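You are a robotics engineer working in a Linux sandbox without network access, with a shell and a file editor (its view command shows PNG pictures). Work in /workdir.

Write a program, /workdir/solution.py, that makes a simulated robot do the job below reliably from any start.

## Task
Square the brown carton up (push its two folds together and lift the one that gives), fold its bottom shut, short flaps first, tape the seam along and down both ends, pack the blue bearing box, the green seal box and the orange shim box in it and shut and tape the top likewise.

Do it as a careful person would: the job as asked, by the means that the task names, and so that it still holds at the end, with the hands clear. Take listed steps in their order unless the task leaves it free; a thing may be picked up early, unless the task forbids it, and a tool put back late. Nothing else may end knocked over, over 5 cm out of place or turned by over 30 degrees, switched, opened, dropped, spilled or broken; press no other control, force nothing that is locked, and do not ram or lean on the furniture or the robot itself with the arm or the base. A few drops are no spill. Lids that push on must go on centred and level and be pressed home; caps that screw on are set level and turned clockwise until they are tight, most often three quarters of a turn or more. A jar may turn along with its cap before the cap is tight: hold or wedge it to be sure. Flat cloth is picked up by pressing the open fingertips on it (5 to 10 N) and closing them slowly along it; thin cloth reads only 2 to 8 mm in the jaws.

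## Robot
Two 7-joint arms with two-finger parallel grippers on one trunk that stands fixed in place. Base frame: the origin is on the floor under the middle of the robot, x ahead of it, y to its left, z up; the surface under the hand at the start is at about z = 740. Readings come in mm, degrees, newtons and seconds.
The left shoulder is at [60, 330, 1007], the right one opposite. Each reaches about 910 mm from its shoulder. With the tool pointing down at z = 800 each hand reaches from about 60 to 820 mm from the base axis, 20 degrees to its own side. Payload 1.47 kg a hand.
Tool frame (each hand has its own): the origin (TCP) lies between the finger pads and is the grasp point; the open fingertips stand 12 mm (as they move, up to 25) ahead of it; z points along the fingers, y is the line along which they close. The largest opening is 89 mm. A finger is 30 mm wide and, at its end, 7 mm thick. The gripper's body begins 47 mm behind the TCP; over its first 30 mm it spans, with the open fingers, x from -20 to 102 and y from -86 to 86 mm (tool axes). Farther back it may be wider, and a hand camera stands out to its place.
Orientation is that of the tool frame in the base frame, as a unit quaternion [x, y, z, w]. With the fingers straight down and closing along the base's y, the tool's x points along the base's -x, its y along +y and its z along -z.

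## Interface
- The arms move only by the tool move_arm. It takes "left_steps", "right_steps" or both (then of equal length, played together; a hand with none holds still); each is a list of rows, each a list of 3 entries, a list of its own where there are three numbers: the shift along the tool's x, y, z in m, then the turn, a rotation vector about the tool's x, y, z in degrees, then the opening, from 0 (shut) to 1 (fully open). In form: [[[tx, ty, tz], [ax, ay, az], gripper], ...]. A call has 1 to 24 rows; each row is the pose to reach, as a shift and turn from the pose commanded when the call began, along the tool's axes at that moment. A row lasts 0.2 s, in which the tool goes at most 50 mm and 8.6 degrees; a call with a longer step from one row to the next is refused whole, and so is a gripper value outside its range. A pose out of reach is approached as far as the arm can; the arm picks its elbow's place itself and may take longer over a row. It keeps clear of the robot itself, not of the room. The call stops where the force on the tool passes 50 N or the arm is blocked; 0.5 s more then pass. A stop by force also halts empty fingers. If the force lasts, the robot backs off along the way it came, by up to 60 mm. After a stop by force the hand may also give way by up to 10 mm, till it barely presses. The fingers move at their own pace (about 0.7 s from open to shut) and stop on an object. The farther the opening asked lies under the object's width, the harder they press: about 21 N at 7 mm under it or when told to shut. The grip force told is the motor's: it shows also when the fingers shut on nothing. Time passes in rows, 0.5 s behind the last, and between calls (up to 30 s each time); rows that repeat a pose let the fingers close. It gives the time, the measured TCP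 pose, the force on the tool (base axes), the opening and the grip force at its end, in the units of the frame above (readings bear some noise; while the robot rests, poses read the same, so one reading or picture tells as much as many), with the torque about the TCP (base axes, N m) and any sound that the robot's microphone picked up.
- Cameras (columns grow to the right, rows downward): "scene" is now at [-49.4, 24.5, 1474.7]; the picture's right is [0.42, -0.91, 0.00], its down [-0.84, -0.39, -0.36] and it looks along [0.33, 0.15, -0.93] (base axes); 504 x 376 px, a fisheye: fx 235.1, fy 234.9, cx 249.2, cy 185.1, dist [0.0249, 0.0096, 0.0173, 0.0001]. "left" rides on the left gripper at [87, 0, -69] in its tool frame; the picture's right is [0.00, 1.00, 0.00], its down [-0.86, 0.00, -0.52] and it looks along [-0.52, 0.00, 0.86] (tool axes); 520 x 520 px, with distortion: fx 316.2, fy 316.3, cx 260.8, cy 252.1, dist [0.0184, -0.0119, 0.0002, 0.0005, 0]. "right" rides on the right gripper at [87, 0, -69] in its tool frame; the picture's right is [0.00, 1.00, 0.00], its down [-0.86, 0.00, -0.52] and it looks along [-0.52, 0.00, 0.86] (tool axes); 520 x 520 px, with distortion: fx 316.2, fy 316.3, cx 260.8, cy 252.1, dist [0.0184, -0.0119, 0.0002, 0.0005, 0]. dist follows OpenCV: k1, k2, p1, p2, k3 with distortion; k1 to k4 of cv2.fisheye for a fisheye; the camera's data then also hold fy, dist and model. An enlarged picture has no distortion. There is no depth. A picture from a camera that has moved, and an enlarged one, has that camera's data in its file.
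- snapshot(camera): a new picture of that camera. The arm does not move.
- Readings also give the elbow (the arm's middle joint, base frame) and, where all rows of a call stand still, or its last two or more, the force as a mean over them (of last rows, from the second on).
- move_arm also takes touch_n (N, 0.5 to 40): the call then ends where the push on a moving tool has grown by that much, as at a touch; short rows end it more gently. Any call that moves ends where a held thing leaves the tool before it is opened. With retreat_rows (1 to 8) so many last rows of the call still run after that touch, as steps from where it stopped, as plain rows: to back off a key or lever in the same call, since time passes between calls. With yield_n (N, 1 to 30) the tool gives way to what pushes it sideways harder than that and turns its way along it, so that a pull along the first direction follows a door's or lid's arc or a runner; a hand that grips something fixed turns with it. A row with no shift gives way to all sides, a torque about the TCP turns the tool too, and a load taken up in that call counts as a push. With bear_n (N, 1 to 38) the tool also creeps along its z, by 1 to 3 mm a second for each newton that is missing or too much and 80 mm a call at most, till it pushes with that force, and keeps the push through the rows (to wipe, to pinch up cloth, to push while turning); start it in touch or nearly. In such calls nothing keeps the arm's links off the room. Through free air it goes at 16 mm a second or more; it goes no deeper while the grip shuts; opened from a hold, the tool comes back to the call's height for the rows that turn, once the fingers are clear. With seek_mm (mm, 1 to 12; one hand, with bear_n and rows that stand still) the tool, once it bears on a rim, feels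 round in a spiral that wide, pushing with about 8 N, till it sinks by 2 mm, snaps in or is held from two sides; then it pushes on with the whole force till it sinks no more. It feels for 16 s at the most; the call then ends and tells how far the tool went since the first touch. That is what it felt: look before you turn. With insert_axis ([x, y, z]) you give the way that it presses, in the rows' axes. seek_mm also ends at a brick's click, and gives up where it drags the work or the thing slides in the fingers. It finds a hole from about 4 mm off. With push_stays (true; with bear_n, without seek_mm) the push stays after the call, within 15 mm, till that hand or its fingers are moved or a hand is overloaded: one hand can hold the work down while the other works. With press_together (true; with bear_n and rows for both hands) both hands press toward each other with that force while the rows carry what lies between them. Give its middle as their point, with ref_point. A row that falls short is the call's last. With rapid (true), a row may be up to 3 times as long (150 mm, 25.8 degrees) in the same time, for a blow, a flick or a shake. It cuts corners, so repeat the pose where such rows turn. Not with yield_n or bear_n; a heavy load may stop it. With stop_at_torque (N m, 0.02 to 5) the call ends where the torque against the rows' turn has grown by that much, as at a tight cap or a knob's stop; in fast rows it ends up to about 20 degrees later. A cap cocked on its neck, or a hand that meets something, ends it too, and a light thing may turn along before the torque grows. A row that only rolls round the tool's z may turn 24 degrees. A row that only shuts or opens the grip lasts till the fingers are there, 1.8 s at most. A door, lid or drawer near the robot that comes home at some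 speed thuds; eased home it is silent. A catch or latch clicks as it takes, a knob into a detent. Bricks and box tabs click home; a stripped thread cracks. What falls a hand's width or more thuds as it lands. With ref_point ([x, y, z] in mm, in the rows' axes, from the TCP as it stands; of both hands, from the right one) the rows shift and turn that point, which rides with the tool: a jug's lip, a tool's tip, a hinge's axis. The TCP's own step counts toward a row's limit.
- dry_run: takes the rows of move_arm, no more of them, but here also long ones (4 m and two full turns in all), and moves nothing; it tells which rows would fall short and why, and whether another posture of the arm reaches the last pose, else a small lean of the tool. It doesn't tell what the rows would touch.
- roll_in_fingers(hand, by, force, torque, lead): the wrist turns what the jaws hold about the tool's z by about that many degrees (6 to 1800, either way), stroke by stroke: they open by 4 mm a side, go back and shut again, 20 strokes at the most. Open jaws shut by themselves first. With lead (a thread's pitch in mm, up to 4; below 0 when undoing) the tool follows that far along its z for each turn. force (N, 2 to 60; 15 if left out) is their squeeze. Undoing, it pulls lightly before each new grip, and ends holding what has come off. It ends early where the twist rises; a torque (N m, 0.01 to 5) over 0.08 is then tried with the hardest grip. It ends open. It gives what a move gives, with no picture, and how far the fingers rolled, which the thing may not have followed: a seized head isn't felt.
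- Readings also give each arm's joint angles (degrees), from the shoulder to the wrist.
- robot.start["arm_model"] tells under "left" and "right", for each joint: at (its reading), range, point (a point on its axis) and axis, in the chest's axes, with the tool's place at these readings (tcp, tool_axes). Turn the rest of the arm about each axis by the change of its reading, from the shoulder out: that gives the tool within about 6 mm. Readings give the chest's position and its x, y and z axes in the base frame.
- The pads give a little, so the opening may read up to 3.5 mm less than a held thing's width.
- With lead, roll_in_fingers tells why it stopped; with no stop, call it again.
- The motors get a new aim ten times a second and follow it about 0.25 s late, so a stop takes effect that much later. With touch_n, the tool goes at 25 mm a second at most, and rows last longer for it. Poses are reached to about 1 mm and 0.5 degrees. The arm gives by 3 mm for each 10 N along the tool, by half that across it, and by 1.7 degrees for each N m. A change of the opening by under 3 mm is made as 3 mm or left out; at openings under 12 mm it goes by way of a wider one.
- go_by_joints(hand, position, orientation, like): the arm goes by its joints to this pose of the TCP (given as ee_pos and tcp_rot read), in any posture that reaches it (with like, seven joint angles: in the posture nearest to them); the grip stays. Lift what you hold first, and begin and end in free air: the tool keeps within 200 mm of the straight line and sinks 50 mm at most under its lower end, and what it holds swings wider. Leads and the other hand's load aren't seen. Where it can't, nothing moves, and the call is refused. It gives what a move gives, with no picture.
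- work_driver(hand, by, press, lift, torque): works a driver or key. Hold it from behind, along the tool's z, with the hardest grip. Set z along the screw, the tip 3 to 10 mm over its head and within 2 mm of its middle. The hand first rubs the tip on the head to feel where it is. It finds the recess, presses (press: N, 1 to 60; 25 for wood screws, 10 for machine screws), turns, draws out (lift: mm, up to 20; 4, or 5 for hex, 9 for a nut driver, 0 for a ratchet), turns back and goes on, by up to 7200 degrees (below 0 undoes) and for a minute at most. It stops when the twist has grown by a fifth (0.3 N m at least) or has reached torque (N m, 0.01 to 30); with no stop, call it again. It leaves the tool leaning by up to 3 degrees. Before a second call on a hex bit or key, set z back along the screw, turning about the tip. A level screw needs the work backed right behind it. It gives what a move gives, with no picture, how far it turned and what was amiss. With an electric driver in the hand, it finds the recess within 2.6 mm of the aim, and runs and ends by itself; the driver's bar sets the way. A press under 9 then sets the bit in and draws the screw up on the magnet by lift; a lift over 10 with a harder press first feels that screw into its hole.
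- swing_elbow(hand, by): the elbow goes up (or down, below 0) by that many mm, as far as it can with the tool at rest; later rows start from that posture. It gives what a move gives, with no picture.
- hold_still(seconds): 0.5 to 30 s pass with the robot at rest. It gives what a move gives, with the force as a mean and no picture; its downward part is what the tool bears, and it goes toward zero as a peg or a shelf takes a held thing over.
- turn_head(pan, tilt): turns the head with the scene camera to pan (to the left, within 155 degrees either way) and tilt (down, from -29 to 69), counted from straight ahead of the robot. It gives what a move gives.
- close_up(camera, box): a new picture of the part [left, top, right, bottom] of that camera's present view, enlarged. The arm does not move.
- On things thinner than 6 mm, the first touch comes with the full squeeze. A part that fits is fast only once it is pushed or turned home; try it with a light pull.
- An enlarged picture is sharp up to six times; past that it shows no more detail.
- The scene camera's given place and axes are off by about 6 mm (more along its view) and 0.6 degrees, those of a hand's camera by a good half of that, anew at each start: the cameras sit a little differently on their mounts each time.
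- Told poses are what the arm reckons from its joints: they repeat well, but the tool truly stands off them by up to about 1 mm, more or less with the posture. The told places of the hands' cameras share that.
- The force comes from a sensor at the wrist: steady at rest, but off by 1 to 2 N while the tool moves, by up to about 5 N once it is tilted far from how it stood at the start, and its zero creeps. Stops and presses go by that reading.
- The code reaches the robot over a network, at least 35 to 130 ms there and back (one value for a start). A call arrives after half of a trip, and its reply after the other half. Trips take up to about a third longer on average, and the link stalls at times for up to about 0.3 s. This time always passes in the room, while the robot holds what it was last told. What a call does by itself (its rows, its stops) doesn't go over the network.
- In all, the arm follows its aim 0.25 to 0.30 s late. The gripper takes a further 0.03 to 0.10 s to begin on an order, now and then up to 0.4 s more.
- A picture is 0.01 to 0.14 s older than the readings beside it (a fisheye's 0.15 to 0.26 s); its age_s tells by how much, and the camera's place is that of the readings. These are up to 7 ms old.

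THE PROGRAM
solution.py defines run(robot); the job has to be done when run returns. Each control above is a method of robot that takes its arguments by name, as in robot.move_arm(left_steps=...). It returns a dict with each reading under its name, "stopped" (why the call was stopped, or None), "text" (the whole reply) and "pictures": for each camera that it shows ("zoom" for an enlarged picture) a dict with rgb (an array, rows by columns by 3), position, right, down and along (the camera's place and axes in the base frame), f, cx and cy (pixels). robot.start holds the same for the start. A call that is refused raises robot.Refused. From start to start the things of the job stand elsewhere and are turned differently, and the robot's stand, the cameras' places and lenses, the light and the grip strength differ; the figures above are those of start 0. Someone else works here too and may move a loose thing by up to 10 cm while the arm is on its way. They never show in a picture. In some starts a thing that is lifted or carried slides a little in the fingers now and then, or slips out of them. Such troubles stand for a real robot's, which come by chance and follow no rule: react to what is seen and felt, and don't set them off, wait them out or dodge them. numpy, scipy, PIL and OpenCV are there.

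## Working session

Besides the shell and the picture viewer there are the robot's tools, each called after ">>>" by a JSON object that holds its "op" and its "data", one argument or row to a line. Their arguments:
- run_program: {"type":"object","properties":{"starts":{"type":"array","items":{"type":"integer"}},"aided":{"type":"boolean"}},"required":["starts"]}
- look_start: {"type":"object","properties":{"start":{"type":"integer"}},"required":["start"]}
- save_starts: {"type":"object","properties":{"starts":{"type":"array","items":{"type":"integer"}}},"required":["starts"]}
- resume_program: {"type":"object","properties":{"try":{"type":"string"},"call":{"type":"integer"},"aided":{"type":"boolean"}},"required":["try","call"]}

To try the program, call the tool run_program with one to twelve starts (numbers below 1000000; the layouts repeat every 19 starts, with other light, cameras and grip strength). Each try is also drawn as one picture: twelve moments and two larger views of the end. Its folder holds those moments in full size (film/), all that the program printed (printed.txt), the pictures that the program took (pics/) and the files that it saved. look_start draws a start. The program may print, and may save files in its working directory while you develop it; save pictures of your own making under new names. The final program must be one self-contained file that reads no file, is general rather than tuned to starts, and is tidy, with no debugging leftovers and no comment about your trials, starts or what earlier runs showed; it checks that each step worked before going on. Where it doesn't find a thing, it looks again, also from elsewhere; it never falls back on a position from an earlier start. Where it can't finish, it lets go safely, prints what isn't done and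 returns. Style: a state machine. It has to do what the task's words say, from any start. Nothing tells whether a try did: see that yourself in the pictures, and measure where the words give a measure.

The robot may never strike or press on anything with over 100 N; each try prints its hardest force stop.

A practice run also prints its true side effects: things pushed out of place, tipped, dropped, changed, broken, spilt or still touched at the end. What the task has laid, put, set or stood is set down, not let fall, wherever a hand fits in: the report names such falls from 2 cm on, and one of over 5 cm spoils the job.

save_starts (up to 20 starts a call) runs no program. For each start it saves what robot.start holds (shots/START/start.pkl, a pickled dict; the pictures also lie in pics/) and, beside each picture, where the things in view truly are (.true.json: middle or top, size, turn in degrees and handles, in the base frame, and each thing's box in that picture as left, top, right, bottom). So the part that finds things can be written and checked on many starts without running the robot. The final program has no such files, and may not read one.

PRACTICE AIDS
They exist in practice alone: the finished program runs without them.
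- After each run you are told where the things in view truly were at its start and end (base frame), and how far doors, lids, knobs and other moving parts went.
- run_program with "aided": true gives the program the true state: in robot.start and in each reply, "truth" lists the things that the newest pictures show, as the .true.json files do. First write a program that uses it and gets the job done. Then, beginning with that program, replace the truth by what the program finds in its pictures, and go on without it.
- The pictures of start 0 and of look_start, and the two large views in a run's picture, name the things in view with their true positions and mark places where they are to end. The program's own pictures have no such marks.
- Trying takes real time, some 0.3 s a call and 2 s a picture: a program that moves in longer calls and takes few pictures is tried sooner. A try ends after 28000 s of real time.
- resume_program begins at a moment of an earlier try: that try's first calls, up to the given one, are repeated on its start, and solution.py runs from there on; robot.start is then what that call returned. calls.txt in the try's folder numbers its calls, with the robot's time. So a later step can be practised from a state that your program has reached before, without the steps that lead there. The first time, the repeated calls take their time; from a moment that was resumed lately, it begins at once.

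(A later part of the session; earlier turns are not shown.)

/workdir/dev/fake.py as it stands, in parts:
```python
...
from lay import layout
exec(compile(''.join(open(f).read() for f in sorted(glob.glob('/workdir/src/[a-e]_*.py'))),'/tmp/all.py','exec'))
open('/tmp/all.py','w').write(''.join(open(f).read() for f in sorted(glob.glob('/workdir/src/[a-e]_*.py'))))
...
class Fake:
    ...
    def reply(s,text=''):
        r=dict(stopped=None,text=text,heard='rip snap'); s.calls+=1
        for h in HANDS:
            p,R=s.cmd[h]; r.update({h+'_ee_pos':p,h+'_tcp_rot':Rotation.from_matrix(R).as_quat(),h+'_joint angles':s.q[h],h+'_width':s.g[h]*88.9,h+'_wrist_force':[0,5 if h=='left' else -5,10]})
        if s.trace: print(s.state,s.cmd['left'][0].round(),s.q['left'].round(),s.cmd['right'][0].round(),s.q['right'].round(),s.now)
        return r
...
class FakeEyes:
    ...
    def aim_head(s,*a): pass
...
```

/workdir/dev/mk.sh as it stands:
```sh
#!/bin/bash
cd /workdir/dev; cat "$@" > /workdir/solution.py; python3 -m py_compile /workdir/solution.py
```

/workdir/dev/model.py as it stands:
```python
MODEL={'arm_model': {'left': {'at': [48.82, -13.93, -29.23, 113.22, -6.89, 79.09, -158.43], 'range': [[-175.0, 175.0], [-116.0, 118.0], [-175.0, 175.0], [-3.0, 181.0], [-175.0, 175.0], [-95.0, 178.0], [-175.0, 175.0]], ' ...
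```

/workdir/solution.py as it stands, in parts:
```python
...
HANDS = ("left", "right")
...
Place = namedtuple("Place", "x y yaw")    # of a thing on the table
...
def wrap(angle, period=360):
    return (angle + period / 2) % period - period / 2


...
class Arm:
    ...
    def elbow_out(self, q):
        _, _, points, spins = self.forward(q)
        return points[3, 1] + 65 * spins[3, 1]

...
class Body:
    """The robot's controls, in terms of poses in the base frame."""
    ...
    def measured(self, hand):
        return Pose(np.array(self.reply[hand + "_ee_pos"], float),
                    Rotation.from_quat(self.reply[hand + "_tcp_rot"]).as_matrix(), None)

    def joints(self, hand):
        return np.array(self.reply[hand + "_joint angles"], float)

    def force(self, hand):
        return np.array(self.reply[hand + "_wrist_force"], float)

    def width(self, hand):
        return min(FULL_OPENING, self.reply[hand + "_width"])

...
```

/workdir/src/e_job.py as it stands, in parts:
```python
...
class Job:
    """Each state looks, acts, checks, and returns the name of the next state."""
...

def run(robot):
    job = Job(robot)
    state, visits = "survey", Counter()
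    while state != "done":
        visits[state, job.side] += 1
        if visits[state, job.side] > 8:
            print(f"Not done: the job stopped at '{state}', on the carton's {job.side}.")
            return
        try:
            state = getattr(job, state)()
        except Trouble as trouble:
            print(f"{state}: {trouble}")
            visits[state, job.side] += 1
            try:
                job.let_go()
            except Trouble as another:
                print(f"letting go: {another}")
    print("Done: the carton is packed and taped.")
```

```bash
cd /workdir; python3 - <<'E'
s=open('src/e_job.py').read()
s=s.replace('''def run(robot):
    job = Job(robot)
    state, visits = "survey", Counter()
    while''','''def work(job, state):
    visits = Counter()
    while''')
s+='''

def run(robot):
    work(Job(robot), "survey")
'''
open('src/e_job.py','w').write(s)
E
mv src/z_survey.py dev/z_survey.py; cat > dev/wrap.py <<'E'


# ================= development wrapper
import pickle as _pk, traceback as _tb
_LOG=open('log.txt','w',buffering=1); _T={}; _N=[0]
def log(*a): print(_N[0],*a,file=_LOG)
def _r(v): return '('+','.join('%d'%round(x) for x in v)+')'
_call=Body.call
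def _call2(s,name,**k):
    try: r=_call(s,name,**k)
    finally: _N[0]+=1
    for t in r.get('truth',[]): _T[t['name']]=t
    if name in('move_arm','go_by_joints','swing_elbow'):
        hs=[h for h in HANDS if h+'_steps' in k or k.get('hand')==h]
        w=s.arms['left'].elbow_out(s.joints('left'))
        log('   ',name[:2],*[h[0]+_r(s.measured(h).p)+' F'+_r(s.force(h))+' w%.0f'%s.width(h)+(' q'+_r(s.joints(h)) if name!='move_arm' else '') for h in hs],'WALL%d'%w if w>406 else '',(r['stopped'] or '')[:70],r.get('heard') or '',*[l.strip()[:110] for l in r['text'].split('\n') if 'out of reach' in l or 'would meet' in l])
    return r
Body.call=_call2
def _truth():
    c=_T.get('brown carton'); b=_T.get('brown carton back wall'); o=''
    if c and b: o='C'+_r((np.array(c['centre'])+b['centre'])/2)+' %d/%d'%(c['yaw'],c['tilt'])
    return o+' '+' '.join(n.split()[2][0]+n.split()[3][0].upper()+'%d'%t['now'] for n,t in sorted(_T.items()) if 'now' in t and abs(t['now'])>1.5 and n.split()[2:4] not in(['back','wall'],['right','wall']))
_bf=best_fit; _last=[None]
def best_fit(*a):
    _last[0]=_bf(*a); return _last[0]
_ofe=Job.outline_from_ends
def _ofe2(s,solids,place):
    r=_ofe(s,solids,place); log('  see',_r(place),'->',_r(_last[0][0]),'%.2f'%_last[0][1],_truth()); return r
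Job.outline_from_ends=_ofe2
def _wrapfind(f,name):
    def g(view,*a):
        r=f(view,*a); t=next((t for n,t in _T.items() if n.startswith(name or a[0])),None)
        log('  find',name or a[0],r and _r(r[:3]),r and r[3:] or '',t and _r([*t['centre'],t['yaw'],t['tilt']])); return r
    return g
find_box=_wrapfind(find_box,None); find_gun=_wrapfind(find_gun,'red tape')
_hij=handle_in_jaws
def handle_in_jaws(*a):
    r=_hij(*a); log('  jaws',None if r is None else r.round(1)); return r
_KEEP=lambda j:{k:v for k,v in vars(j).items() if k not in('body','eyes')}
class _Spy:
    def __init__(s,job): s.job=job
    def __getattr__(s,name):
        f=getattr(s.job,name)
        if not callable(f): return f
        def g():
            j=s.job; log('STATE',name,j.side,j.body.reply.get('clock'))
            st={k:(tuple(v) if isinstance(v,tuple) else {a:tuple(b) for a,b in v.items()} if isinstance(v,dict) else v) for k,v in _KEEP(j).items() if k!='way_back'}
            _pk.dump((name,st,j.eyes.mounts,j.eyes.scene_error),open('state%d.pkl'%_N[0],'wb'))
            if name==STOP[0] and j.side==STOP[1]: return 'done'
            try: return f()
            except Trouble as e: log('TROUBLE',e); raise
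        return g
STOP=(None,None); RESUME=None
#SETTINGS
def run(robot):
    state='survey'
    if RESUME: robot.start['arm_model']=MODEL['arm_model']
    job=Job(robot)
    if RESUME:
        state,st,job.eyes.mounts,job.eyes.scene_error=_pk.loads(RESUME)
        for k,v in st.items(): setattr(job,k,{a:Box(*b) for a,b in v.items()} if k=='boxes' else Place(*v) if isinstance(v,tuple) and len(v)==3 else v)
        job.eyes.aim_head(0,50)
    work(_Spy(job),state); log('END',job.body.reply.get('clock'),job.eyes.mounts.keys())
E
cat > dev/build.py <<'E'
"""build.py [final] [resume=run:call] [stop=state:side]"""
import sys,glob,py_compile
s=''.join(open(f).read() for f in sorted(glob.glob('/workdir/src/[a-e]_*.py')))
A=dict((a.split('=')+[''])[:2] for a in sys.argv[1:])
if 'final' not in A:
    x=''
    if 'resume' in A:
        r,c=A['resume'].split(':'); d=glob.glob(f'/workdir/runs/{r}*')[0]
        x+=open('/workdir/dev/model.py').read()+'\nRESUME=%r; _N[0]=%s\n'%(open(f'{d}/state{c}.pkl','rb').read(),A.get('n',c))
    if 'stop' in A: x+='STOP=%r\n'%(tuple(A['stop'].split(':')),)
    if 'extra' in A: x+=open(A['extra']).read()
    s+=open('/workdir/dev/wrap.py').read().replace('#SETTINGS',x)
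open('/workdir/solution.py','w').write(s); py_compile.compile('/workdir/solution.py',doraise=True)
E
head -c 150 dev/model.py; python3 dev/build.py
```

```text
MODEL={'arm_model': {'left': {'at': [48.82, -13.93, -29.23, 113.22, -6.89, 79.09, -158.43], 'range': [[-175.0, 175.0], [-116.0, 118.0], [-175.0, 175.0
```

>>> {"op": "run_program", "data": {
  "starts": [14],
  "aided": true
}}

```text
start 14: the program ran to its end; ended at 109 s after 55 calls; force stops 0; side effects: none; picture: runs/035_start14/film.png
truly, at the start (base frame, mm): brown carton middle [520.0, -17.0, 742.0], turned -88.0 degrees; blue bearing box middle [411.0, 273.0, 758.0], turned 81.0 degrees; brown carton inside top [478.0, -19.0, 818.0], turned -88.0 degrees; green seal box middle [598.0, 271.0, 750.0], turned 84.0 degrees; orange shim box middle [378.0, 175.0, 752.0], turned 175.0 degrees; brown carton back wall middle [526.0, -167.0, 751.0], turned to 178.0 degrees (shut 90.0, open 0.0); brown carton back top flap middle [612.0, -164.0, 751.0], turned to 0.0 degrees (shut 90.0, open 0.0); brown carton back bottom flap middle [440.0, -171.0, 751.0], turned to 0.0 degrees (shut 90.0, open 0.0); brown carton front top flap middle [606.0, -14.0, 742.0], turned to 0.0 degrees (shut 90.0, open 0.0); brown carton left wall middle [518.0, 18.0, 748.0], turned to 2.0 degrees (shut 90.0, open 0.0); brown carton front bottom flap middle [433.0, -21.0, 742.0], turned to 0.0 degrees (shut 90.0, open 0.0); brown carton left top flap middle [601.0, 21.0, 748.0], turned to 0.0 degrees (shut 90.0, open 0.0); brown carton left bottom flap middle [436.0, 14.0, 748.0], turned to 0.0 degrees (shut 90.0, open 0.0); carton leaflet middle [822.0, -24.0, 873.0], turned -75.0 degrees; red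 tape gun middle [534.0, -492.0, 769.0], turned 1.0 degrees
truly, at the end (base frame, mm): brown carton middle [520.0, -17.0, 742.0], turned -88.0 degrees; blue bearing box middle [411.0, 273.0, 758.0], turned 81.0 degrees; brown carton inside top [478.0, -19.0, 818.0], turned -88.0 degrees; green seal box middle [598.0, 271.0, 750.0], turned 84.0 degrees; orange shim box middle [378.0, 175.0, 752.0], turned 175.0 degrees; red tape gun middle [534.0, -492.0, 769.0], turned 1.0 degrees; brown carton right wall middle [527.0, -202.0, 744.0], turned to 2.0 degrees (shut 90.0, open 0.0); brown carton right bottom flap middle [445.0, -206.0, 744.0], turned to -0.0 degrees (shut 90.0, open 0.0)
truly, parts that move: brown carton back wall turns from 90 (shut) to 0 (open) degrees: 178 at the start, 178 to 178 on the way, 178 at the end; brown carton back top flap turns from 90 (shut) to 0 (open) degrees: 0 at the start, 0 to 0 on the way, 0 at the end; brown carton back bottom flap turns from 90 (shut) to 0 (open) degrees: 0 at the start, 0 to 0 on the way, 0 at the end; brown carton front top flap turns from 90 (shut) to 0 (open) degrees: 0 at the start, 0 to 0 on the way, 0 at the end; brown carton left wall turns from 90 (shut) to 0 (open) degrees: 2 at the start, 2 to 2 on the way, 2 at the end; brown carton front bottom flap turns from 90 (shut) to 0 (open) degrees: 0 at the start, 0 to 0 on the way, 0 at the end; brown carton left top flap turns from 90 (shut) to 0 (open) degrees: 0 at the start, 0 to 0 on the way, 0 at the end; brown carton left bottom flap turns from 90 (shut) to 0 (open) degrees: 0 at the start, 0 to 0 on the way, 0 at the end
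park_gun: the tape gun does not stay where it is seen
park_gun: the tape gun does not stay where it is seen
park_gun: the tape gun does not stay where it is seen
park_gun: the tape gun does not stay where it is seen
Not done: the job stopped at 'park_gun', on the carton's bottom.
```

```bash
cd /workdir && ls runs | tail -5 && ls runs/035_start14 runs/035_start14/pics && cat runs/035_start14/log.txt | cut -c1-220 | tail -80
```

```text
034_start15
034_start16
034_start17
034_start9
035_start14
runs/035_start14:
calls.txt
film
film.png
log.txt
pics
printed.txt
solution.py
state0.pkl
state15.pkl
state23.pkl
state25.pkl
state33.pkl
state35.pkl
state43.pkl
state45.pkl
state53.pkl

runs/035_start14/pics:
000_left.json
000_left.png
000_right.json
000_right.png
000_scene.json
000_scene.png
002_scene.json
002_scene.png
007_zoom.json
007_zoom.png
008_zoom.json
008_zoom.png
009_zoom.json
009_zoom.png
010_zoom.json
010_zoom.png
011_zoom.json
011_zoom.png
012_zoom.json
012_zoom.png
016_left.json
016_left.png
017_right.json
017_right.png
020_right.json
020_right.png
022_right.json
022_right.png
025_right.json
025_right.png
028_right.json
028_right.png
033_right.json
033_right.png
036_right.json
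036_right.png
038_right.json
038_right.png
041_right.json
041_right.png
046_right.json
046_right.png
049_right.json
049_right.png
051_right.json
051_right.png
054_right.json
054_right.png
059_right.json
059_right.png
061_right.json
061_right.png
064_right.json
064_right.png
066_right.json
066_right.png
0 STATE survey bottom 0.0
3     mo l(464,263,1000) F(0,0,0) w89 r(551,-179,1000) F(0,0,0) w89 WALL429  
4     go l(440,250,1120) F(0,0,0) w89 q(12,-16,0,109,0,88,12)   
5     go r(430,-400,1150) F(0,0,0) w89 q(-31,-18,16,105,5,93,-16)   
6   find red tape (512,-475,1)  (534,-492,769,1,0)
9   find green (584,276,83) ((75, 58, 20),) (598,271,750,84,0)
10   find orange (364,181,-6) ((70, 48, 24),) (378,175,752,175,0)
11   find blue (398,279,-11) ((56, 56, 36),) (411,273,758,81,0)
12     go l(620,130,1075) F(1,0,0) w89 q(24,2,-1,108,-17,42,-147)   
13     go r(620,-300,1075) F(0,0,0) w89 q(58,-10,-52,117,-16,39,-166)   
15   see (507,-83,-87) -> (604,74,-145) 0.06 C(523,-92,746) -88/0 lW2
15 STATE park_gun bottom 18.7
16     go r(470,-493,988) F(0,0,0) w89 q(-17,-6,-4,120,0,66,-22)   
17   find red tape (600,-505,131)  (534,-492,769,1,0)
18     go r(641,-525,988) F(0,0,0) w89 q(-23,28,6,75,-3,76,-148)   
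19   find red tape (541,-462,-47)  (534,-492,769,1,0)
20     go r(500,-442,988) F(0,0,0) w89 q(-12,-4,-2,118,0,66,33)   
21   find red tape (601,-502,133)  (534,-492,769,1,0)
22     go r(642,-521,988) F(0,0,0) w89 q(-22,29,5,75,-2,77,-149)   
23   find red tape (541,-462,-47)  (534,-492,769,1,0)
23 TROUBLE the tape gun does not stay where it is seen
23 STATE let_go bottom 37.2
24     mo l(599,130,1109) F(1,0,0) w89   
25     mo r(642,-521,1027) F(0,0,0) w89   
25 STATE park_gun bottom 40.4
26     go r(500,-443,988) F(0,0,0) w89 q(-11,-4,-3,118,0,66,33)   
27   find red tape (601,-503,132)  (534,-492,769,1,0)
28     go r(642,-522,988) F(0,0,0) w89 q(-22,29,5,75,-3,77,-149)   
29   find red tape (541,-462,-48)  (534,-492,769,1,0)
30     go r(500,-442,988) F(1,0,0) w89 q(-11,-4,-3,118,0,66,34)   
31   find red tape (600,-503,132)  (534,-492,769,1,0)
32     go r(641,-522,988) F(0,0,0) w89 q(-22,28,4,75,-2,77,-149)   
33   find red tape (541,-462,-48)  (534,-492,769,1,0)
33 TROUBLE the tape gun does not stay where it is seen
33 STATE let_go bottom 60.1
34     mo l(579,130,1143) F(1,0,0) w89   
35     mo r(641,-522,1028) F(0,0,0) w89   
35 STATE park_gun bottom 63.6
36     go r(500,-442,988) F(0,0,0) w89 q(-10,-4,-4,118,0,66,34)   
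37   find red tape (601,-503,132)  (534,-492,769,1,0)
38     go r(641,-522,988) F(0,0,0) w89 q(-21,28,4,75,-2,76,-149)   
39   find red tape (541,-462,-47)  (534,-492,769,1,0)
40     go r(500,-443,989) F(0,0,0) w89 q(-10,-4,-4,118,0,66,34)   
41   find red tape (587,-515,104)  (534,-492,769,1,0)
42     go r(615,-552,988) F(0,0,0) w89 q(-24,25,3,80,-1,75,-125)   
43   find red tape (563,-446,-91)  (534,-492,769,1,0)
43 TROUBLE the tape gun does not stay where it is seen
43 STATE let_go bottom 82.8
44     mo l(558,130,1177) F(1,0,0) w89   
45     mo r(615,-552,1028) F(0,0,0) w89   
45 STATE park_gun bottom 86.5
46     go r(546,-404,988) F(0,0,0) w89 q(-4,3,-5,109,0,67,82)   
47   find red tape (558,-517,57)  (534,-492,769,1,0)
48     go r(550,-561,988) F(1,0,0) w89 q(-22,13,-3,97,1,70,-83)   
49   find red tape (580,-447,-118)  (534,-492,769,1,0)
50     go r(584,-402,988) F(0,0,0) w89 q(-7,10,-1,101,0,69,110)   
51   find red tape (539,-501,18)  (534,-492,769,1,0)
52     go r(504,-531,988) F(0,0,0) w89 q(-22,2,-3,111,0,67,-43)   
53   find red tape (607,-478,175)  (534,-492,769,1,0)
53 TROUBLE the tape gun does not stay where it is seen
53 STATE let_go bottom 105.5
54     mo l(537,130,1212) F(1,0,0) w89   
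55     mo r(504,-530,1028) F(0,0,0) w89   
55 END 109.0 dict_keys(['left', 'right'])
```

```bash
cd /workdir && wc -l src/*.py dev/*.py && cat src/a_base.py
```

```text
   347 src/a_base.py
   131 src/b_view.py
   180 src/c_sight.py
   158 src/d_poses.py
   549 src/e_job.py
    13 dev/build.py
    40 dev/cam.py
    19 dev/e1.py
    15 dev/e2.py
    36 dev/e3.py
   111 dev/fake.py
    11 dev/film.py
    16 dev/fl.py
    55 dev/gun.py
    28 dev/gun2.py
    34 dev/kin.py
    11 dev/lay.py
   101 dev/lib0.py
    62 dev/lib1.py
     1 dev/model.py
    48 dev/off.py
    33 dev/p0.py
    33 dev/p1.py
    15 dev/p2.py
    60 dev/sq.py
     6 dev/sv.py
    11 dev/t.py
    26 dev/t10.py
    18 dev/t11.py
    38 dev/t12.py
     8 dev/t13.py
    20 dev/t2.py
    42 dev/t3.py
    32 dev/t4.py
    31 dev/t5.py
    30 dev/t6.py
     8 dev/t7.py
    36 dev/t8.py
    17 dev/t9.py
    16 dev/tile.py
    63 dev/wrap.py
    25 dev/z_survey.py
  2534 total
"""Erect the carton, tape its bottom, pack three boxes in it and tape its top.

Lengths are in mm, angles in degrees, forces in N, all in the base frame unless said otherwise.
"""
import math
from collections import Counter, namedtuple

import cv2
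import numpy as np
from scipy.spatial.transform import Rotation

UP = np.array([0.0, 0.0, 1.0])
TABLE = 740.0
HANDS = ("left", "right")
FULL_OPENING = 88.9

Pose = namedtuple("Pose", "p R grip")     # TCP, tool axes as columns, opening from 0 to 1
Place = namedtuple("Place", "x y yaw")    # of a thing on the table


class Trouble(Exception):
    """A step did not work; it may be tried again."""


class Slipped(Trouble):
    """What a hand held has left it."""


# ---------------------------------------------------------------- geometry

def sin(angle):
    return math.sin(math.radians(angle))


def cos(angle):
    return math.cos(math.radians(angle))


def wrap(angle, period=360):
    return (angle + period / 2) % period - period / 2


def unit(v):
    return np.asarray(v, float) / np.linalg.norm(v)


def heading(yaw):
    return np.array([cos(yaw), sin(yaw), 0.0])


def at(place, z):
    return np.array([place.x, place.y, z], float)


def apart(a, b):
    return math.hypot(a[0] - b[0], a[1] - b[1])


def between(a, b, f):
    return Place(a.x + (b.x - a.x) * f, a.y + (b.y - a.y) * f, a.yaw + wrap(b.yaw - a.yaw) * f)


def rotation(axis, angle):
    return Rotation.from_rotvec(unit(axis) * angle, degrees=True).as_matrix()


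def turn_between(first, second):
    """Rotation vector from one orientation to another, in the first one's axes."""
    return Rotation.from_matrix(first.T @ second).as_rotvec(degrees=True)


def axes(z, x):
    """Tool axes with the fingers along z and the camera toward x."""
    z = unit(z)
    x = unit(x - z * (x @ z))
    return np.column_stack([x, np.cross(z, x), z])


def leaning(toward, angle):
    """Tool axes with the fingers pointing down and by `angle` toward a level direction, the camera behind."""
    return axes(toward * sin(angle) - UP * cos(angle), -toward)


def raised(pose, by):
    return pose._replace(p=pose.p + UP * by)


def tip_reach(grip):
    """How far the fingertips stand ahead of the TCP; they swing on links of 55 mm."""
    return math.sqrt(55 ** 2 - (grip * FULL_OPENING / 2 - 8.2) ** 2) - 30.1


def tips_at(point, R, grip):
    return Pose(point - R[:, 2] * tip_reach(grip), R, grip)


def edge_at(point, R, grip):
    """The pose with the fingertips' leading edge (away from the camera) at a point."""
    return tips_at(point + R[:, 0] * 15, R, grip)


def tips_on(point, normal, R, grip, gap=0.0):
    """The pose whose fingertips just touch a plane (or stand `gap` off it), their middle over a point."""
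    reach = 13.5 * abs(normal @ R[:, 0]) + (grip * FULL_OPENING / 2 + 5) * abs(normal @ R[:, 1])
    return tips_at(point + normal * (gap + reach), R, grip)


def subdivide(starts, paths, step, turn):
    """Cuts paths that are played together into rows of at most `step` mm and `turn` degrees."""
    rows = [[] for _ in paths]
    for i in range(max(len(path) for path in paths)):
        goals = [path[min(i, len(path) - 1)] for path in paths]
        turns = [turn_between(a.R, b.R) for a, b in zip(starts, goals)]
        count = math.ceil(max(1, max(np.linalg.norm(b.p - a.p) for a, b in zip(starts, goals)) / step,
                              max(np.linalg.norm(t) for t in turns) / turn))
        for out, a, b, t in zip(rows, starts, goals, turns):
            for f in np.linspace(0, 1, count + 1)[1:]:
                R = a.R @ Rotation.from_rotvec(t * f, degrees=True).as_matrix()
                out.append(Pose(a.p + (b.p - a.p) * f, R, b.grip))
        starts = goals
    return rows


# ---------------------------------------------------------------- arm model

class Arm:
    """Kinematics of one arm, to foresee its posture along a path."""

    ELBOW_LIMIT = 403.0     # nothing keeps the left elbow off the wall beside it, so it stays within this y

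    def __init__(self, start, hand):
        model = start["arm_model"][hand]
        chest, origin = np.array(start["chest axes"], float).T, np.array(start["chest position"], float)
        self.side = 1 if hand == "left" else -1
        self.zero = np.array(model["at"], float)
        self.low, self.high = np.array(model["range"], float).T
        self.points = np.array(model["point"], float) @ chest.T + origin
        self.axes = np.array([unit(a) for a in model["axis"]]) @ chest.T
        self.tcp = chest @ np.array(model["tcp"], float) + origin
        self.tool = Rotation.from_matrix(chest @ np.array(model["tool_axes"], float).T).as_matrix()

    def forward(self, q):
        """TCP, tool axes, and each joint's point and axis."""
        turns = Rotation.from_rotvec(self.axes * np.radians(q - self.zero)[:, None]).as_matrix()
        R, t, points, spins = np.eye(3), np.zeros(3), np.zeros((7, 3)), np.zeros((7, 3))
        for i in range(7):
            points[i], spins[i] = R @ self.points[i] + t, R @ self.axes[i]
            R = R @ turns[i]
            t = points[i] - R @ self.points[i]
        return R @ self.tcp + t, R @ self.tool, points, spins

    def solve(self, pose, q, rounds=12, elbow_y=None):
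        """Joint angles for a pose by the least joint motion, as the arm does it, or None."""
        for _ in range(rounds):
            p, R, points, spins = self.forward(q)
            error = np.r_[(pose.p - p) / 200, Rotation.from_matrix(pose.R @ R.T).as_rotvec()]
            J = np.vstack([np.cross(spins, p - points).T / 200, spins.T])
            if elbow_y is not None:
                error = np.r_[error, (elbow_y - points[3, 1]) / 400]
                J = np.vstack([J, np.r_[np.cross(spins[:3], points[3] - points[:3])[:, 1] / 400, np.zeros(4)]])
            if np.abs(error).max() < 3e-3:
                return q
            change = J.T @ np.linalg.solve(J @ J.T + 1e-3 * np.eye(len(J)), error)
            q = np.clip(q + np.degrees(change * min(1, 0.4 / np.abs(change).max())), self.low, self.high)
        return None

    def elbow_out(self, q):
        _, _, points, spins = self.forward(q)
        return points[3, 1] + 65 * spins[3, 1]

    def strain(self, q, elbow_limit):
        """Zero for a posture that is short of a stretch and clear of the joints' ends, the wall and the table."""
        margin = np.minimum(q - self.low, self.high - q).min()
        wall = max(0, self.elbow_out(q) - elbow_limit) if self.side > 0 else 0
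        return 4 * (max(0, 7 - margin) + max(0, 46 - q[3]) + wall) + max(0, 1030 - self.forward(q)[2][3, 2])

    def sag(self, q, goal, start):
        """How far the tool hangs too low on a way by the joints; the leaflet stands tall at the table's back."""
        p, first = self.forward(q)[0], self.forward(start)[0]
        floor = 1040 if p[0] > max(goal.p[0], first[0], 620) + 20 else min(goal.p[2], first[2], 980) - 15
        return max(0, floor - p[2])

    def foresee(self, q, path):
        """The worst strain along a path of poses, from the joint angles q on."""
        limit = max(self.ELBOW_LIMIT, self.elbow_out(q) + 0.5)
        worst = 0.0
        for pose in subdivide([Pose(*self.forward(q)[:2], 0)], [path], 30, 7)[0]:
            q = self.solve(pose, q)
            if q is None:
                return math.inf
            worst = max(worst, self.strain(q, limit))
        return worst

    def best_posture(self, now, path):
        """(strain, joint angles) of the elbow-up posture at path[0] that suits the way there and the rest best."""
        shoulder = self.points[0]
        wrist = path[0].p - path[0].R[:, 2] * 200 - shoulder
        bearing = -self.side * math.degrees(math.atan2(wrist[1], wrist[0]))
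        limit = max(self.ELBOW_LIMIT, self.elbow_out(now) + 0.5)
        best = (math.inf, math.inf, None)
        for roll in (-110, 0, 110):
            plain = self.solve(path[0], np.array([bearing, 10, 0, 100, 0, 70, roll], float), 40)
            if plain is None or plain[5] < 0:
                continue
            elbow = self.forward(plain)[2][3, 1]
            for inward in (0, 30, 60, 100, -40):
                q = self.solve(path[0], plain, 40, elbow - self.side * inward)
                if q is None:
                    continue
                way = [now + (q - now) * f for f in np.linspace(0.1, 1, 10)]
                strain = max(self.strain(part, limit) + self.sag(part, path[0], now) for part in way)
                strain = max(strain, self.strain(q, self.ELBOW_LIMIT))
                cost = 0.03 * abs(q[2]) + 0.01 * abs(q[6] - now[6])
                if strain + cost < best[0]:
                    strain = max(strain, self.foresee(q, path))
                    if strain + cost < best[0]:
                        best = (strain + cost, strain, q)
        return best[1:]


# ---------------------------------------------------------------- motion

class Body:
    """The robot's controls, in terms of poses in the base frame."""

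    def __init__(self, robot):
        self.robot = robot
        self.reply = robot.start
        self.arms = {hand: Arm(robot.start, hand) for hand in HANDS}
        self.pose = {hand: self.measured(hand)._replace(grip=self.width(hand) / FULL_OPENING) for hand in HANDS}
        self.holds = dict.fromkeys(HANDS, False)
        self.heard = ""

    def call(self, name, **arguments):
        try:
            reply = getattr(self.robot, name)(**arguments)
        except self.robot.Refused as refusal:
            raise Trouble(f"{name} was refused: {refusal}") from None
        if "left_ee_pos" in reply:
            self.reply = reply
        self.heard += str(reply.get("heard") or "")
        return reply

    def measured(self, hand):
        return Pose(np.array(self.reply[hand + "_ee_pos"], float),
                    Rotation.from_quat(self.reply[hand + "_tcp_rot"]).as_matrix(), None)

    def joints(self, hand):
        return np.array(self.reply[hand + "_joint angles"], float)

    def force(self, hand):
        return np.array(self.reply[hand + "_wrist_force"], float)

    def width(self, hand):
        return min(FULL_OPENING, self.reply[hand + "_width"])

    def settle(self, *hands):
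        """Takes the measured pose as the commanded one."""
        for hand in hands:
            self.pose[hand] = self.measured(hand)._replace(grip=self.pose[hand].grip)

    def move(self, step=45, turn=8, dwell=0, touch=None, **paths):
        """Plays lists of poses (left=..., right=...) together; True if it ended at a touch of `touch` N."""
        hands = list(paths)
        rows = subdivide([self.pose[hand] for hand in hands], list(paths.values()), step, turn)
        rows = {hand: poses + poses[-1:] * dwell for hand, poses in zip(hands, rows)}
        while rows[hands[0]]:
            left = len(rows[hands[0]])
            count = math.ceil(left / math.ceil(left / 24))
            arguments = {} if touch is None else {"touch_n": touch}
            for hand in hands:
                base = self.pose[hand]
                arguments[hand + "_steps"] = [
                    [(base.R.T @ (row.p - base.p) / 1000).tolist(), turn_between(base.R, row.R).tolist(),
                     float(row.grip)] for row in rows[hand][:count]]
            reply = self.call("move_arm", **arguments)
            for hand in hands:
                self.pose[hand] = rows[hand][count - 1]
            why = reply["stopped"]
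            if why or "out of reach" in reply["text"]:
                self.settle(*hands)
                if not why:
                    raise Trouble("a pose was out of reach")
                if touch is not None and "as was asked" in why:
                    return True
                if "left the tool" not in why:
                    raise Trouble(why)
                self.check_holds()
                count = max(1, min(range(count), key=lambda i: sum(self.off(hand, rows[hand][i]) for hand in hands)))
            rows = {hand: poses[count:] for hand, poses in rows.items()}
        self.check_holds()
        return False

    def both(self, pairs, **options):
        return self.move(left=[pair[0] for pair in pairs], right=[pair[1] for pair in pairs], **options)

    def off(self, hand, pose):
        now = self.pose[hand]
        return np.linalg.norm(pose.p - now.p) + 3 * np.linalg.norm(turn_between(now.R, pose.R))

    def check_holds(self):
        for hand in HANDS:
            if self.holds[hand] and self.width(hand) < self.holds[hand] - 8:
                self.holds[hand] = False
                raise Slipped(f"what the {hand} hand held has slipped out")

    def set_grip(self, hand, grip):
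        self.move(**{hand: [self.pose[hand]._replace(grip=grip)]}, dwell=3)

    def go_by_joints(self, hand, pose, posture):
        reply = self.call("go_by_joints", hand=hand, position=pose.p.tolist(),
                          orientation=Rotation.from_matrix(pose.R).as_quat().tolist(), like=posture.tolist())
        self.settle(hand)
        if reply["stopped"]:
            raise Trouble(reply["stopped"])
        self.check_holds()

    def plan(self, hand, path):
        """(strain, posture to take first or None) for following a path of poses."""
        arm, now = self.arms[hand], self.joints(hand)
        direct = arm.foresee(now, path)
        awkward = now[5] < 0 or abs(now[2]) > 50 or arm.strain(now, Arm.ELBOW_LIMIT) > 0
        if direct > 0 or awkward or np.linalg.norm(turn_between(self.pose[hand].R, path[0].R)) > 120:
            strain, posture = arm.best_posture(now, path)
            if strain <= direct + 5:
                return strain, posture
        return direct, None

    def prepare(self, **paths):
        """Takes each hand through free air to its path's first pose, in a posture that can follow the rest."""
        for hand, path in paths.items():
            strain, posture = self.plan(hand, path)
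            if strain > 40:
                raise Trouble(f"the {hand} arm has no posture for the way")
            if posture is not None:
                self.go_by_joints(hand, path[0], posture)
        far = {hand: path[:1] for hand, path in paths.items()
               if self.off(hand, path[0]) > 3 or abs(path[0].grip - self.pose[hand].grip) > 0.01}
        if far:
            self.move(**far, dwell=1)
            self.settle(*far)

    def prepare_both(self, pairs):
        self.prepare(left=[pair[0] for pair in pairs], right=[pair[1] for pair in pairs])

    def raise_elbow(self, hand):
        self.call("swing_elbow", hand=hand, by=200)
```

```bash
cd /workdir && cat src/b_view.py src/c_sight.py
```

```text
# ---------------------------------------------------------------- pictures

def ramp(value, low, high):
    return np.clip((value - low) / (high - low), 0, 1).astype(np.float32)


class View:
    """A picture with its camera, and its colours against the table's grey."""

    def __init__(self, picture, slack=0.0):
        self.rgb = picture["rgb"]
        self.slack = slack      # how far a thing's size may seem off in it
        self.position = np.array(picture["position"], float)
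        self.axes = np.column_stack([picture["right"], picture["down"], picture["along"]])
        self.focal = np.array([picture["f"], picture.get("fy", picture["f"])], float)
        self.centre = np.array([picture["cx"], picture["cy"]], float)
        self.fisheye = picture.get("model") == "fisheye"
        self.dist = np.array(picture.get("dist", np.zeros(5)), float)
        light = np.log(cv2.GaussianBlur(self.rgb.astype(np.float32), (0, 0), 0.8) + 10)
        tint = light[..., ::2] - light[..., 1:2]
        usable, grey = tint[::4, ::4][(light[::4, ::4, 1] > 4) & (light[::4, ::4, 1] < 5.55)], np.zeros(2)
        for radius in (0.22, 0.12, 0.07, 0.05):
            near = usable[np.linalg.norm(usable - grey, axis=1) < radius]
            grey = np.median(near, axis=0) if len(near) > 100 else grey
        self.light, self.red, self.blue = light.mean(axis=2), tint[..., 0] - grey[0], tint[..., 1] - grey[1]

    def project(self, points):
        local = (points - self.position) @ self.axes
        n = local[..., :2] / np.maximum(local[..., 2:], 10)
        r, k = np.linalg.norm(n, axis=-1, keepdims=True) + 1e-9, self.dist
        if self.fisheye:
            t = np.arctan(r)
            n = n / r * t * (1 + k[0] * t ** 2 + k[1] * t ** 4 + k[2] * t ** 6 + k[3] * t ** 8)
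        else:
            r2 = np.minimum(r * r, 2.5)
            n = n * (1 + k[0] * r2 + k[1] * r2 * r2)
        return n * self.focal + self.centre

    def on_level(self, pixels, z):
        K = np.array([[self.focal[0], 0, self.centre[0]], [0, self.focal[1], self.centre[1]], [0, 0, 1]])
        undistort = cv2.fisheye.undistortPoints if self.fisheye else cv2.undistortPoints
        n = undistort(np.asarray(pixels, float).reshape(-1, 1, 2), K, self.dist)[:, 0]
        rays = np.c_[n, np.ones(len(n))] @ self.axes.T
        return self.position + rays * (z - self.position[2]) / np.minimum(rays[:, 2:], -1e-3)

    def scale(self, point):
        """Pixels to the mm at a point."""
        return self.focal[0] / max(50, (point - self.position) @ self.axes[:, 2])

    def shows(self, pixels):
        return ((pixels > 1) & (pixels < np.array(self.rgb.shape[1::-1]) - 2)).all(axis=-1)

    def mask(self, colour):
        """From 0 to 1 for each pixel: how surely it has one of the COLOURS."""
        hues, strengths = np.degrees(np.arctan2(self.blue, self.red)), np.hypot(self.red, self.blue)
        return np.max([ramp(strengths, weak, strong) * ramp(np.abs(wrap(hues - hue)), spread + 6, spread)
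                       for hue, spread, weak, strong in COLOURS[colour]], axis=0)


def sample(image, pixels):
    flat = pixels.reshape(-1, pixels.shape[-2], 2).astype(np.float32)
    return cv2.remap(image, flat, None, cv2.INTER_LINEAR, borderMode=cv2.BORDER_REPLICATE).reshape(pixels.shape[:-1])


def block(xs, ys, zs):
    return np.array([(x, y, z) for x in xs for y in ys for z in zs], float)


def disc(x, y, radius, zs):
    return np.array([(x + radius * cos(a), y + radius * sin(a), z) for a in range(0, 360, 15) for z in zs])


def posed(points, poses):
    """Points of a model, set at each of the poses (x, y, z, yaw)."""
    poses = np.asarray(poses, float)[..., None, :]
    c, s = np.cos(np.radians(poses[..., 3])), np.sin(np.radians(poses[..., 3]))
    x, y, z = points.T
    return np.stack([c * x - s * y, s * x + c * y, z + 0 * c], axis=-1) + poses[..., :3]


def outline(view, solids, pose):
    """Model points on the rim of what convex solids cover in a picture, and the outward directions there."""
    cover = np.zeros(view.rgb.shape[:2], np.float32)
    points, normals = [], []
    for solid in solids:
        shape = view.project(posed(solid, pose))
        hull = cv2.convexHull(shape.astype(np.float32), returnPoints=False)[:, 0]
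        cv2.fillConvexPoly(cover, np.round(shape[hull] * 8).astype(np.int32), 1, shift=3)
        for a, b in zip(hull, np.roll(hull, -1)):
            side = shape[b] - shape[a]
            count = min(40, round(np.linalg.norm(side) / 4))
            points += [solid[a] + (solid[b] - solid[a]) * (i + 0.5) / count for i in range(count)]
            normals += [unit([side[1], -side[0]]) for _ in range(count)]
    if not points:
        return np.zeros((0, 3)), np.zeros((0, 2))
    points, normals = np.array(points), np.array(normals)
    beyond = view.project(posed(points, pose)) + 3 * normals
    keep = view.shows(beyond) & (sample(cover, beyond) < 0.5)
    return points[keep], normals[keep]


def fit(sights, solids, pose, span, rounds=5):
    """Moves a model, within `span` of a pose (x, y, z, yaw), till its outline lies on the rim of the masks.

    sights are pairs of a view and a mask. Returns the pose and how well it fits, from 0 to 1.
    """
    pose, span = np.array(pose, float), np.array(span, float)
    grid = np.array(np.meshgrid(*[np.linspace(-1, 1, 7) if s else [0] for s in span])).reshape(4, -1).T
    quality = 0.0
    for _ in range(rounds):
        poses = pose + grid * span
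        total, count = np.zeros(len(poses)), 0
        for view, mask in sights:
            points, normals = outline(view, solids, pose)
            if len(points):
                gap = max(1.5, max(span[0] / 3, view.slack) * view.scale(pose[:3]))
                soft, pixels = cv2.GaussianBlur(mask, (0, 0), gap / 2), view.project(posed(points, poses))
                total += (sample(soft, pixels - normals * gap) - sample(soft, pixels + normals * gap)).sum(axis=1)
                count += len(points)
        if count < 8:
            return pose, 0.0
        pose, quality, span = poses[total.argmax()], total.max() / count, span / 2.2
    return pose, quality


def blobs(mask, join):
    """The convex hulls of a mask's patches, largest first; patches nearer than `join` pixels count as one."""
    solid = cv2.morphologyEx((mask > 0.5).astype(np.uint8), cv2.MORPH_CLOSE, np.ones((join, join), np.uint8))
    contours = cv2.findContours(solid, cv2.RETR_EXTERNAL, cv2.CHAIN_APPROX_NONE)[0]
    return sorted((cv2.convexHull(c)[:, 0] for c in contours if len(c) > 8), key=cv2.contourArea, reverse=True)


# ---------------------------------------------------------------- the things

# hue, its spread, and the strengths between which a pixel comes to count
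COLOURS = {"brown": [(-59, 9, 0.08, 0.26)], "tape": [(-59, 9, 0.45, 0.6)], "red": [(-8, 14, 0.25, 0.5)],
           "blue": [(125, 22, 0.1, 0.3)], "green": [(-148, 22, 0.1, 0.3)],
           "orange": [(-35, 9, 0.15, 0.3), (-46, 8, 0.5, 0.7)]}
BOX_SIZES = {"green": (75, 58, 20), "orange": (70, 48, 24), "blue": (56, 56, 36)}
Box = namedtuple("Box", "x y yaw size")

# The carton, in axes with x along its length.  Flat, its printed side lies toward +x.
LENGTH, WIDTH, WALL, LONG_FLAP, SHORT_FLAP, CARD = 226.0, 156.0, 96.0, 76.0, 68.0, 3.0
FLAT_LENGTH, FLAT_WIDTH = 370.0, WALL + 2 * LONG_FLAP
FLAT = [block((-FLAT_LENGTH / 2, FLAT_LENGTH / 2), (-FLAT_WIDTH / 2, FLAT_WIDTH / 2), (1, 9))]
LYING = [block((-LENGTH / 2, LENGTH / 2), (-116, 116), (0, WIDTH)),
         block((-110, 110), (-FLAT_WIDTH / 2, FLAT_WIDTH / 2), (0, CARD)),
         block((-110, 110), (-FLAT_WIDTH / 2, FLAT_WIDTH / 2), (WIDTH - CARD, WIDTH))]
ON_ITS_SIDE = [np.minimum(solid, (math.inf, WALL / 2 + 5, math.inf)) for solid in LYING]      # its bottom shut

# The tape gun on its side, in axes with x toward its nose.
HUB, HANDLE_Y, GUN_MIDDLE = (36.5, 9.4), -17.5, 29.0
GUN = [disc(*HUB, 36.5, [53]), block((-152, -23), (HANDLE_Y - 10.7, HANDLE_Y + 10.7), (16.5, 41.5))]
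FINGERS = [block((-14, 14.5), (side * 44.6, side * 51), (-8, 11)) for side in (1, -1)]


def standing(hinge, short, long):
    """The carton with its upper hinges at a height and its upper flaps folded in by these angles."""
    solids = [block((-LENGTH / 2, LENGTH / 2), (-WIDTH / 2, WIDTH / 2), (4, hinge - TABLE))]
    for side in (1, -1):
        solids.append(np.array([(side * (LENGTH / 2 - r * sin(short) - t), y, hinge - TABLE + r * cos(short))
                                for r in (0, SHORT_FLAP) for y in (-73, 73) for t in (0, CARD)]))
        solids.append(np.array([(x, side * (WIDTH / 2 - r * sin(long) - t), hinge - TABLE + r * cos(long))
                                for r in (0, LONG_FLAP) for x in (-110, 110) for t in (0, CARD)]))
    return solids


def cuboid(size):
    return block((-size[0] / 2, size[0] / 2), (-size[1] / 2, size[1] / 2), (0, size[2]))


def on_table(place):
    return place.x, place.y, TABLE, place.yaw


def in_reach(point):
    return 200 < point[0] < 880 and -680 < point[1] < 480


def patches(view, colour, height, least, most):
    """(hull, middle) of each patch of a colour on the table whose area (mm squared) lies within the bounds."""
    found = []
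    for hull in blobs(view.mask(colour), max(3, round(7 * view.scale(view.on_level(view.centre, TABLE)[0])))):
        ground = view.on_level(hull, TABLE + height)
        moments = cv2.moments(ground[:, :2].astype(np.float32))
        if least < moments["m00"] < most:
            middle = np.array([moments["m10"], moments["m01"]]) / moments["m00"]
            if in_reach(middle):
                found.append((hull, middle))
    return found


def best_fit(sights, solids, starts, span):
    """(Place, quality) of the best fit from several starting places."""
    rough = max((fit(sights, solids, on_table(start), span, 2) for start in starts), key=lambda result: result[1])
    pose, quality = fit(sights, solids, rough[0], np.array(span) / 2, 5)
    return Place(pose[0], pose[1], wrap(pose[3])), quality


def find_box(view, colour, gun=None):
    """The box of a colour, upright or fallen on a side, or None."""
    a, b, c = BOX_SIZES[colour]
    best, best_quality = None, 0.5
    for hull, middle in patches(view, colour, c / 2, 0.3 * a * b, 3.5 * a * b)[:4]:
        if gun and apart(middle, gun) < 150:
            continue
        mask = cv2.fillConvexPoly(np.zeros(view.rgb.shape[:2], np.float32), hull, 1)
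        mask = np.maximum(mask, view.mask(colour) * cv2.dilate(mask, np.ones((5, 5))))
        for size, doubt in (((a, b, c), 0.0), ((a, c, b), 0.12), ((b, c, a), 0.12)):
            if best_quality + doubt < 0.85:
                starts = [Place(*middle, yaw) for yaw in range(0, 180, 30)]
                place, quality = best_fit([(view, mask)], [cuboid(size)], starts, (14, 14, 0, 16))
                if quality - doubt > best_quality:
                    best, best_quality = Box(*place, size), quality - doubt
    return best


def find_gun(view):
    """The tape gun lying on its side, by its red hub and handle, or None."""
    sights = [(view, view.mask("red"))]
    best, best_quality = None, 0.4
    for _, middle in patches(view, "red", 53, 1500, 7000)[:3]:
        starts = [Place(*(middle - posed(np.array([[*HUB, 0]]), (0, 0, 0, yaw))[0, :2]), yaw)
                  for yaw in range(-180, 180, 12)]
        place, quality = best_fit(sights, GUN, starts, (12, 12, 0, 8))
        if quality > best_quality:
            best, best_quality = place, quality
    return best


def find_flat(view):
    """The flat carton, or None.  Its print tells its ends apart."""
    area = FLAT_LENGTH * FLAT_WIDTH
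    for _, middle in patches(view, "brown", 5, 0.5 * area, 2 * area)[:1]:
        starts = [Place(*middle, yaw) for yaw in range(0, 180, 15)]
        place, quality = best_fit([(view, view.mask("brown"))], FLAT, starts, (45, 45, 0, 9))
        if quality > 0.45:
            panel = block(range(20, 160, 3), range(-30, 31, 3), [9])
            ends = [place._replace(yaw=wrap(place.yaw + turn)) for turn in (0, 180)]
            return max(ends, key=lambda end: sample(view.light, view.project(posed(panel, on_table(end)))).std())
    return None


def find_erected(view, solids, near):
    """The carton in the shape of these solids, somewhere near a place, or None."""
    starts = [Place(near.x + x, near.y + y, near.yaw + turn)
              for x in range(-120, 121, 60) for y in range(-120, 121, 60) for turn in (-50, -25, 0, 25, 50)]
    place, quality = best_fit([(view, view.mask("brown"))], solids, starts, (36, 36, 0, 14))
    return place if quality > 0.55 else None


def free_depth(view):
    """How far ahead the table's middle is free, up to the white leaflet that stands on it."""
    xs, ys = np.arange(450, 900, 5), np.arange(-260, 161, 5)
    pixels = view.project(block(xs, ys, [TABLE])).reshape(len(xs), len(ys), 2)
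    light, plain = sample(view.light, pixels), sample(np.hypot(view.red, view.blue), pixels) < 0.15
    white = plain & (light > np.percentile(light[plain], 35) + 0.22)
    rows = np.flatnonzero(cv2.erode(white.astype(np.uint8), np.ones((1, 17), np.uint8), borderValue=0).any(axis=1))
    return xs[rows[0]] if len(rows) else xs[-1]


def handle_in_jaws(view, tool):
    """(along x, along z, pitch) of the gun's handle in the tool's axes, or None."""
    frame = tool.R @ np.array([[1, 0, 0], [0, 0, -1], [0, 1, 0]])
    view.position, view.axes = frame.T @ (view.position - tool.p), frame.T @ view.axes
    handle = [block((-19, 80), (-11.5, 11.5), (-10.7, 10.7))]
    pose, quality = fit([(view, view.mask("red"))], handle, (0, 4, 0, -7), (12, 9, 0, 15), 7)
    return np.array([pose[0], pose[1], -pose[3]]) if quality > 0.3 else None


def taped(view, points):
    """The share of points, of those in view, that tape covers."""
    pixels = view.project(points)
    pixels = pixels[view.shows(pixels)]
    return float(sample(view.mask("tape"), pixels).mean()) if len(pixels) else 0.0


class Eyes:
    """The three cameras, with what has been learned of how they sit."""

    def __init__(self, body):
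        self.body = body
        self.mounts = {}                    # each hand camera's place in its tool's axes
        self.scene_error = np.zeros(3)
        self.wide = None

    def aim_head(self, pan, tilt):
        self.body.call("turn_head", pan=pan, tilt=tilt)
        self.wide = View(self.body.call("snapshot", camera="scene")["pictures"]["scene"])

    def scene(self, x, y):
        """An enlarged picture of the table around a point."""
        size = np.array(self.wide.rgb.shape[1::-1])
        middle = np.clip(self.wide.project(np.array([x, y, TABLE])), 86, size - 86)
        box = [int(value + side * 85) for side in (-1, 1) for value in middle]
        view = View(self.body.call("close_up", camera="scene", box=box)["pictures"]["zoom"], slack=5)
        view.position -= self.scene_error
        return view

    def hand(self, hand):
        """A hand camera's picture.  The first clear one of the open fingers tells where that camera sits."""
        view, tool = View(self.body.call("snapshot", camera=hand)["pictures"][hand]), self.body.measured(hand)
        if hand not in self.mounts and self.body.width(hand) > FULL_OPENING - 1:
            dark = ramp(view.light - np.median(view.light), -0.4, -1.1)
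            pose, quality = fit([(view, dark)], [finger @ tool.R.T for finger in FINGERS], (*tool.p, 0), (9, 9, 9, 0), 7)
            if quality > 0.29:
                self.mounts[hand] = tool.R.T @ (view.position - pose[:3])
        if hand in self.mounts:
            view.position = tool.p + tool.R @ self.mounts[hand]
        return view
```

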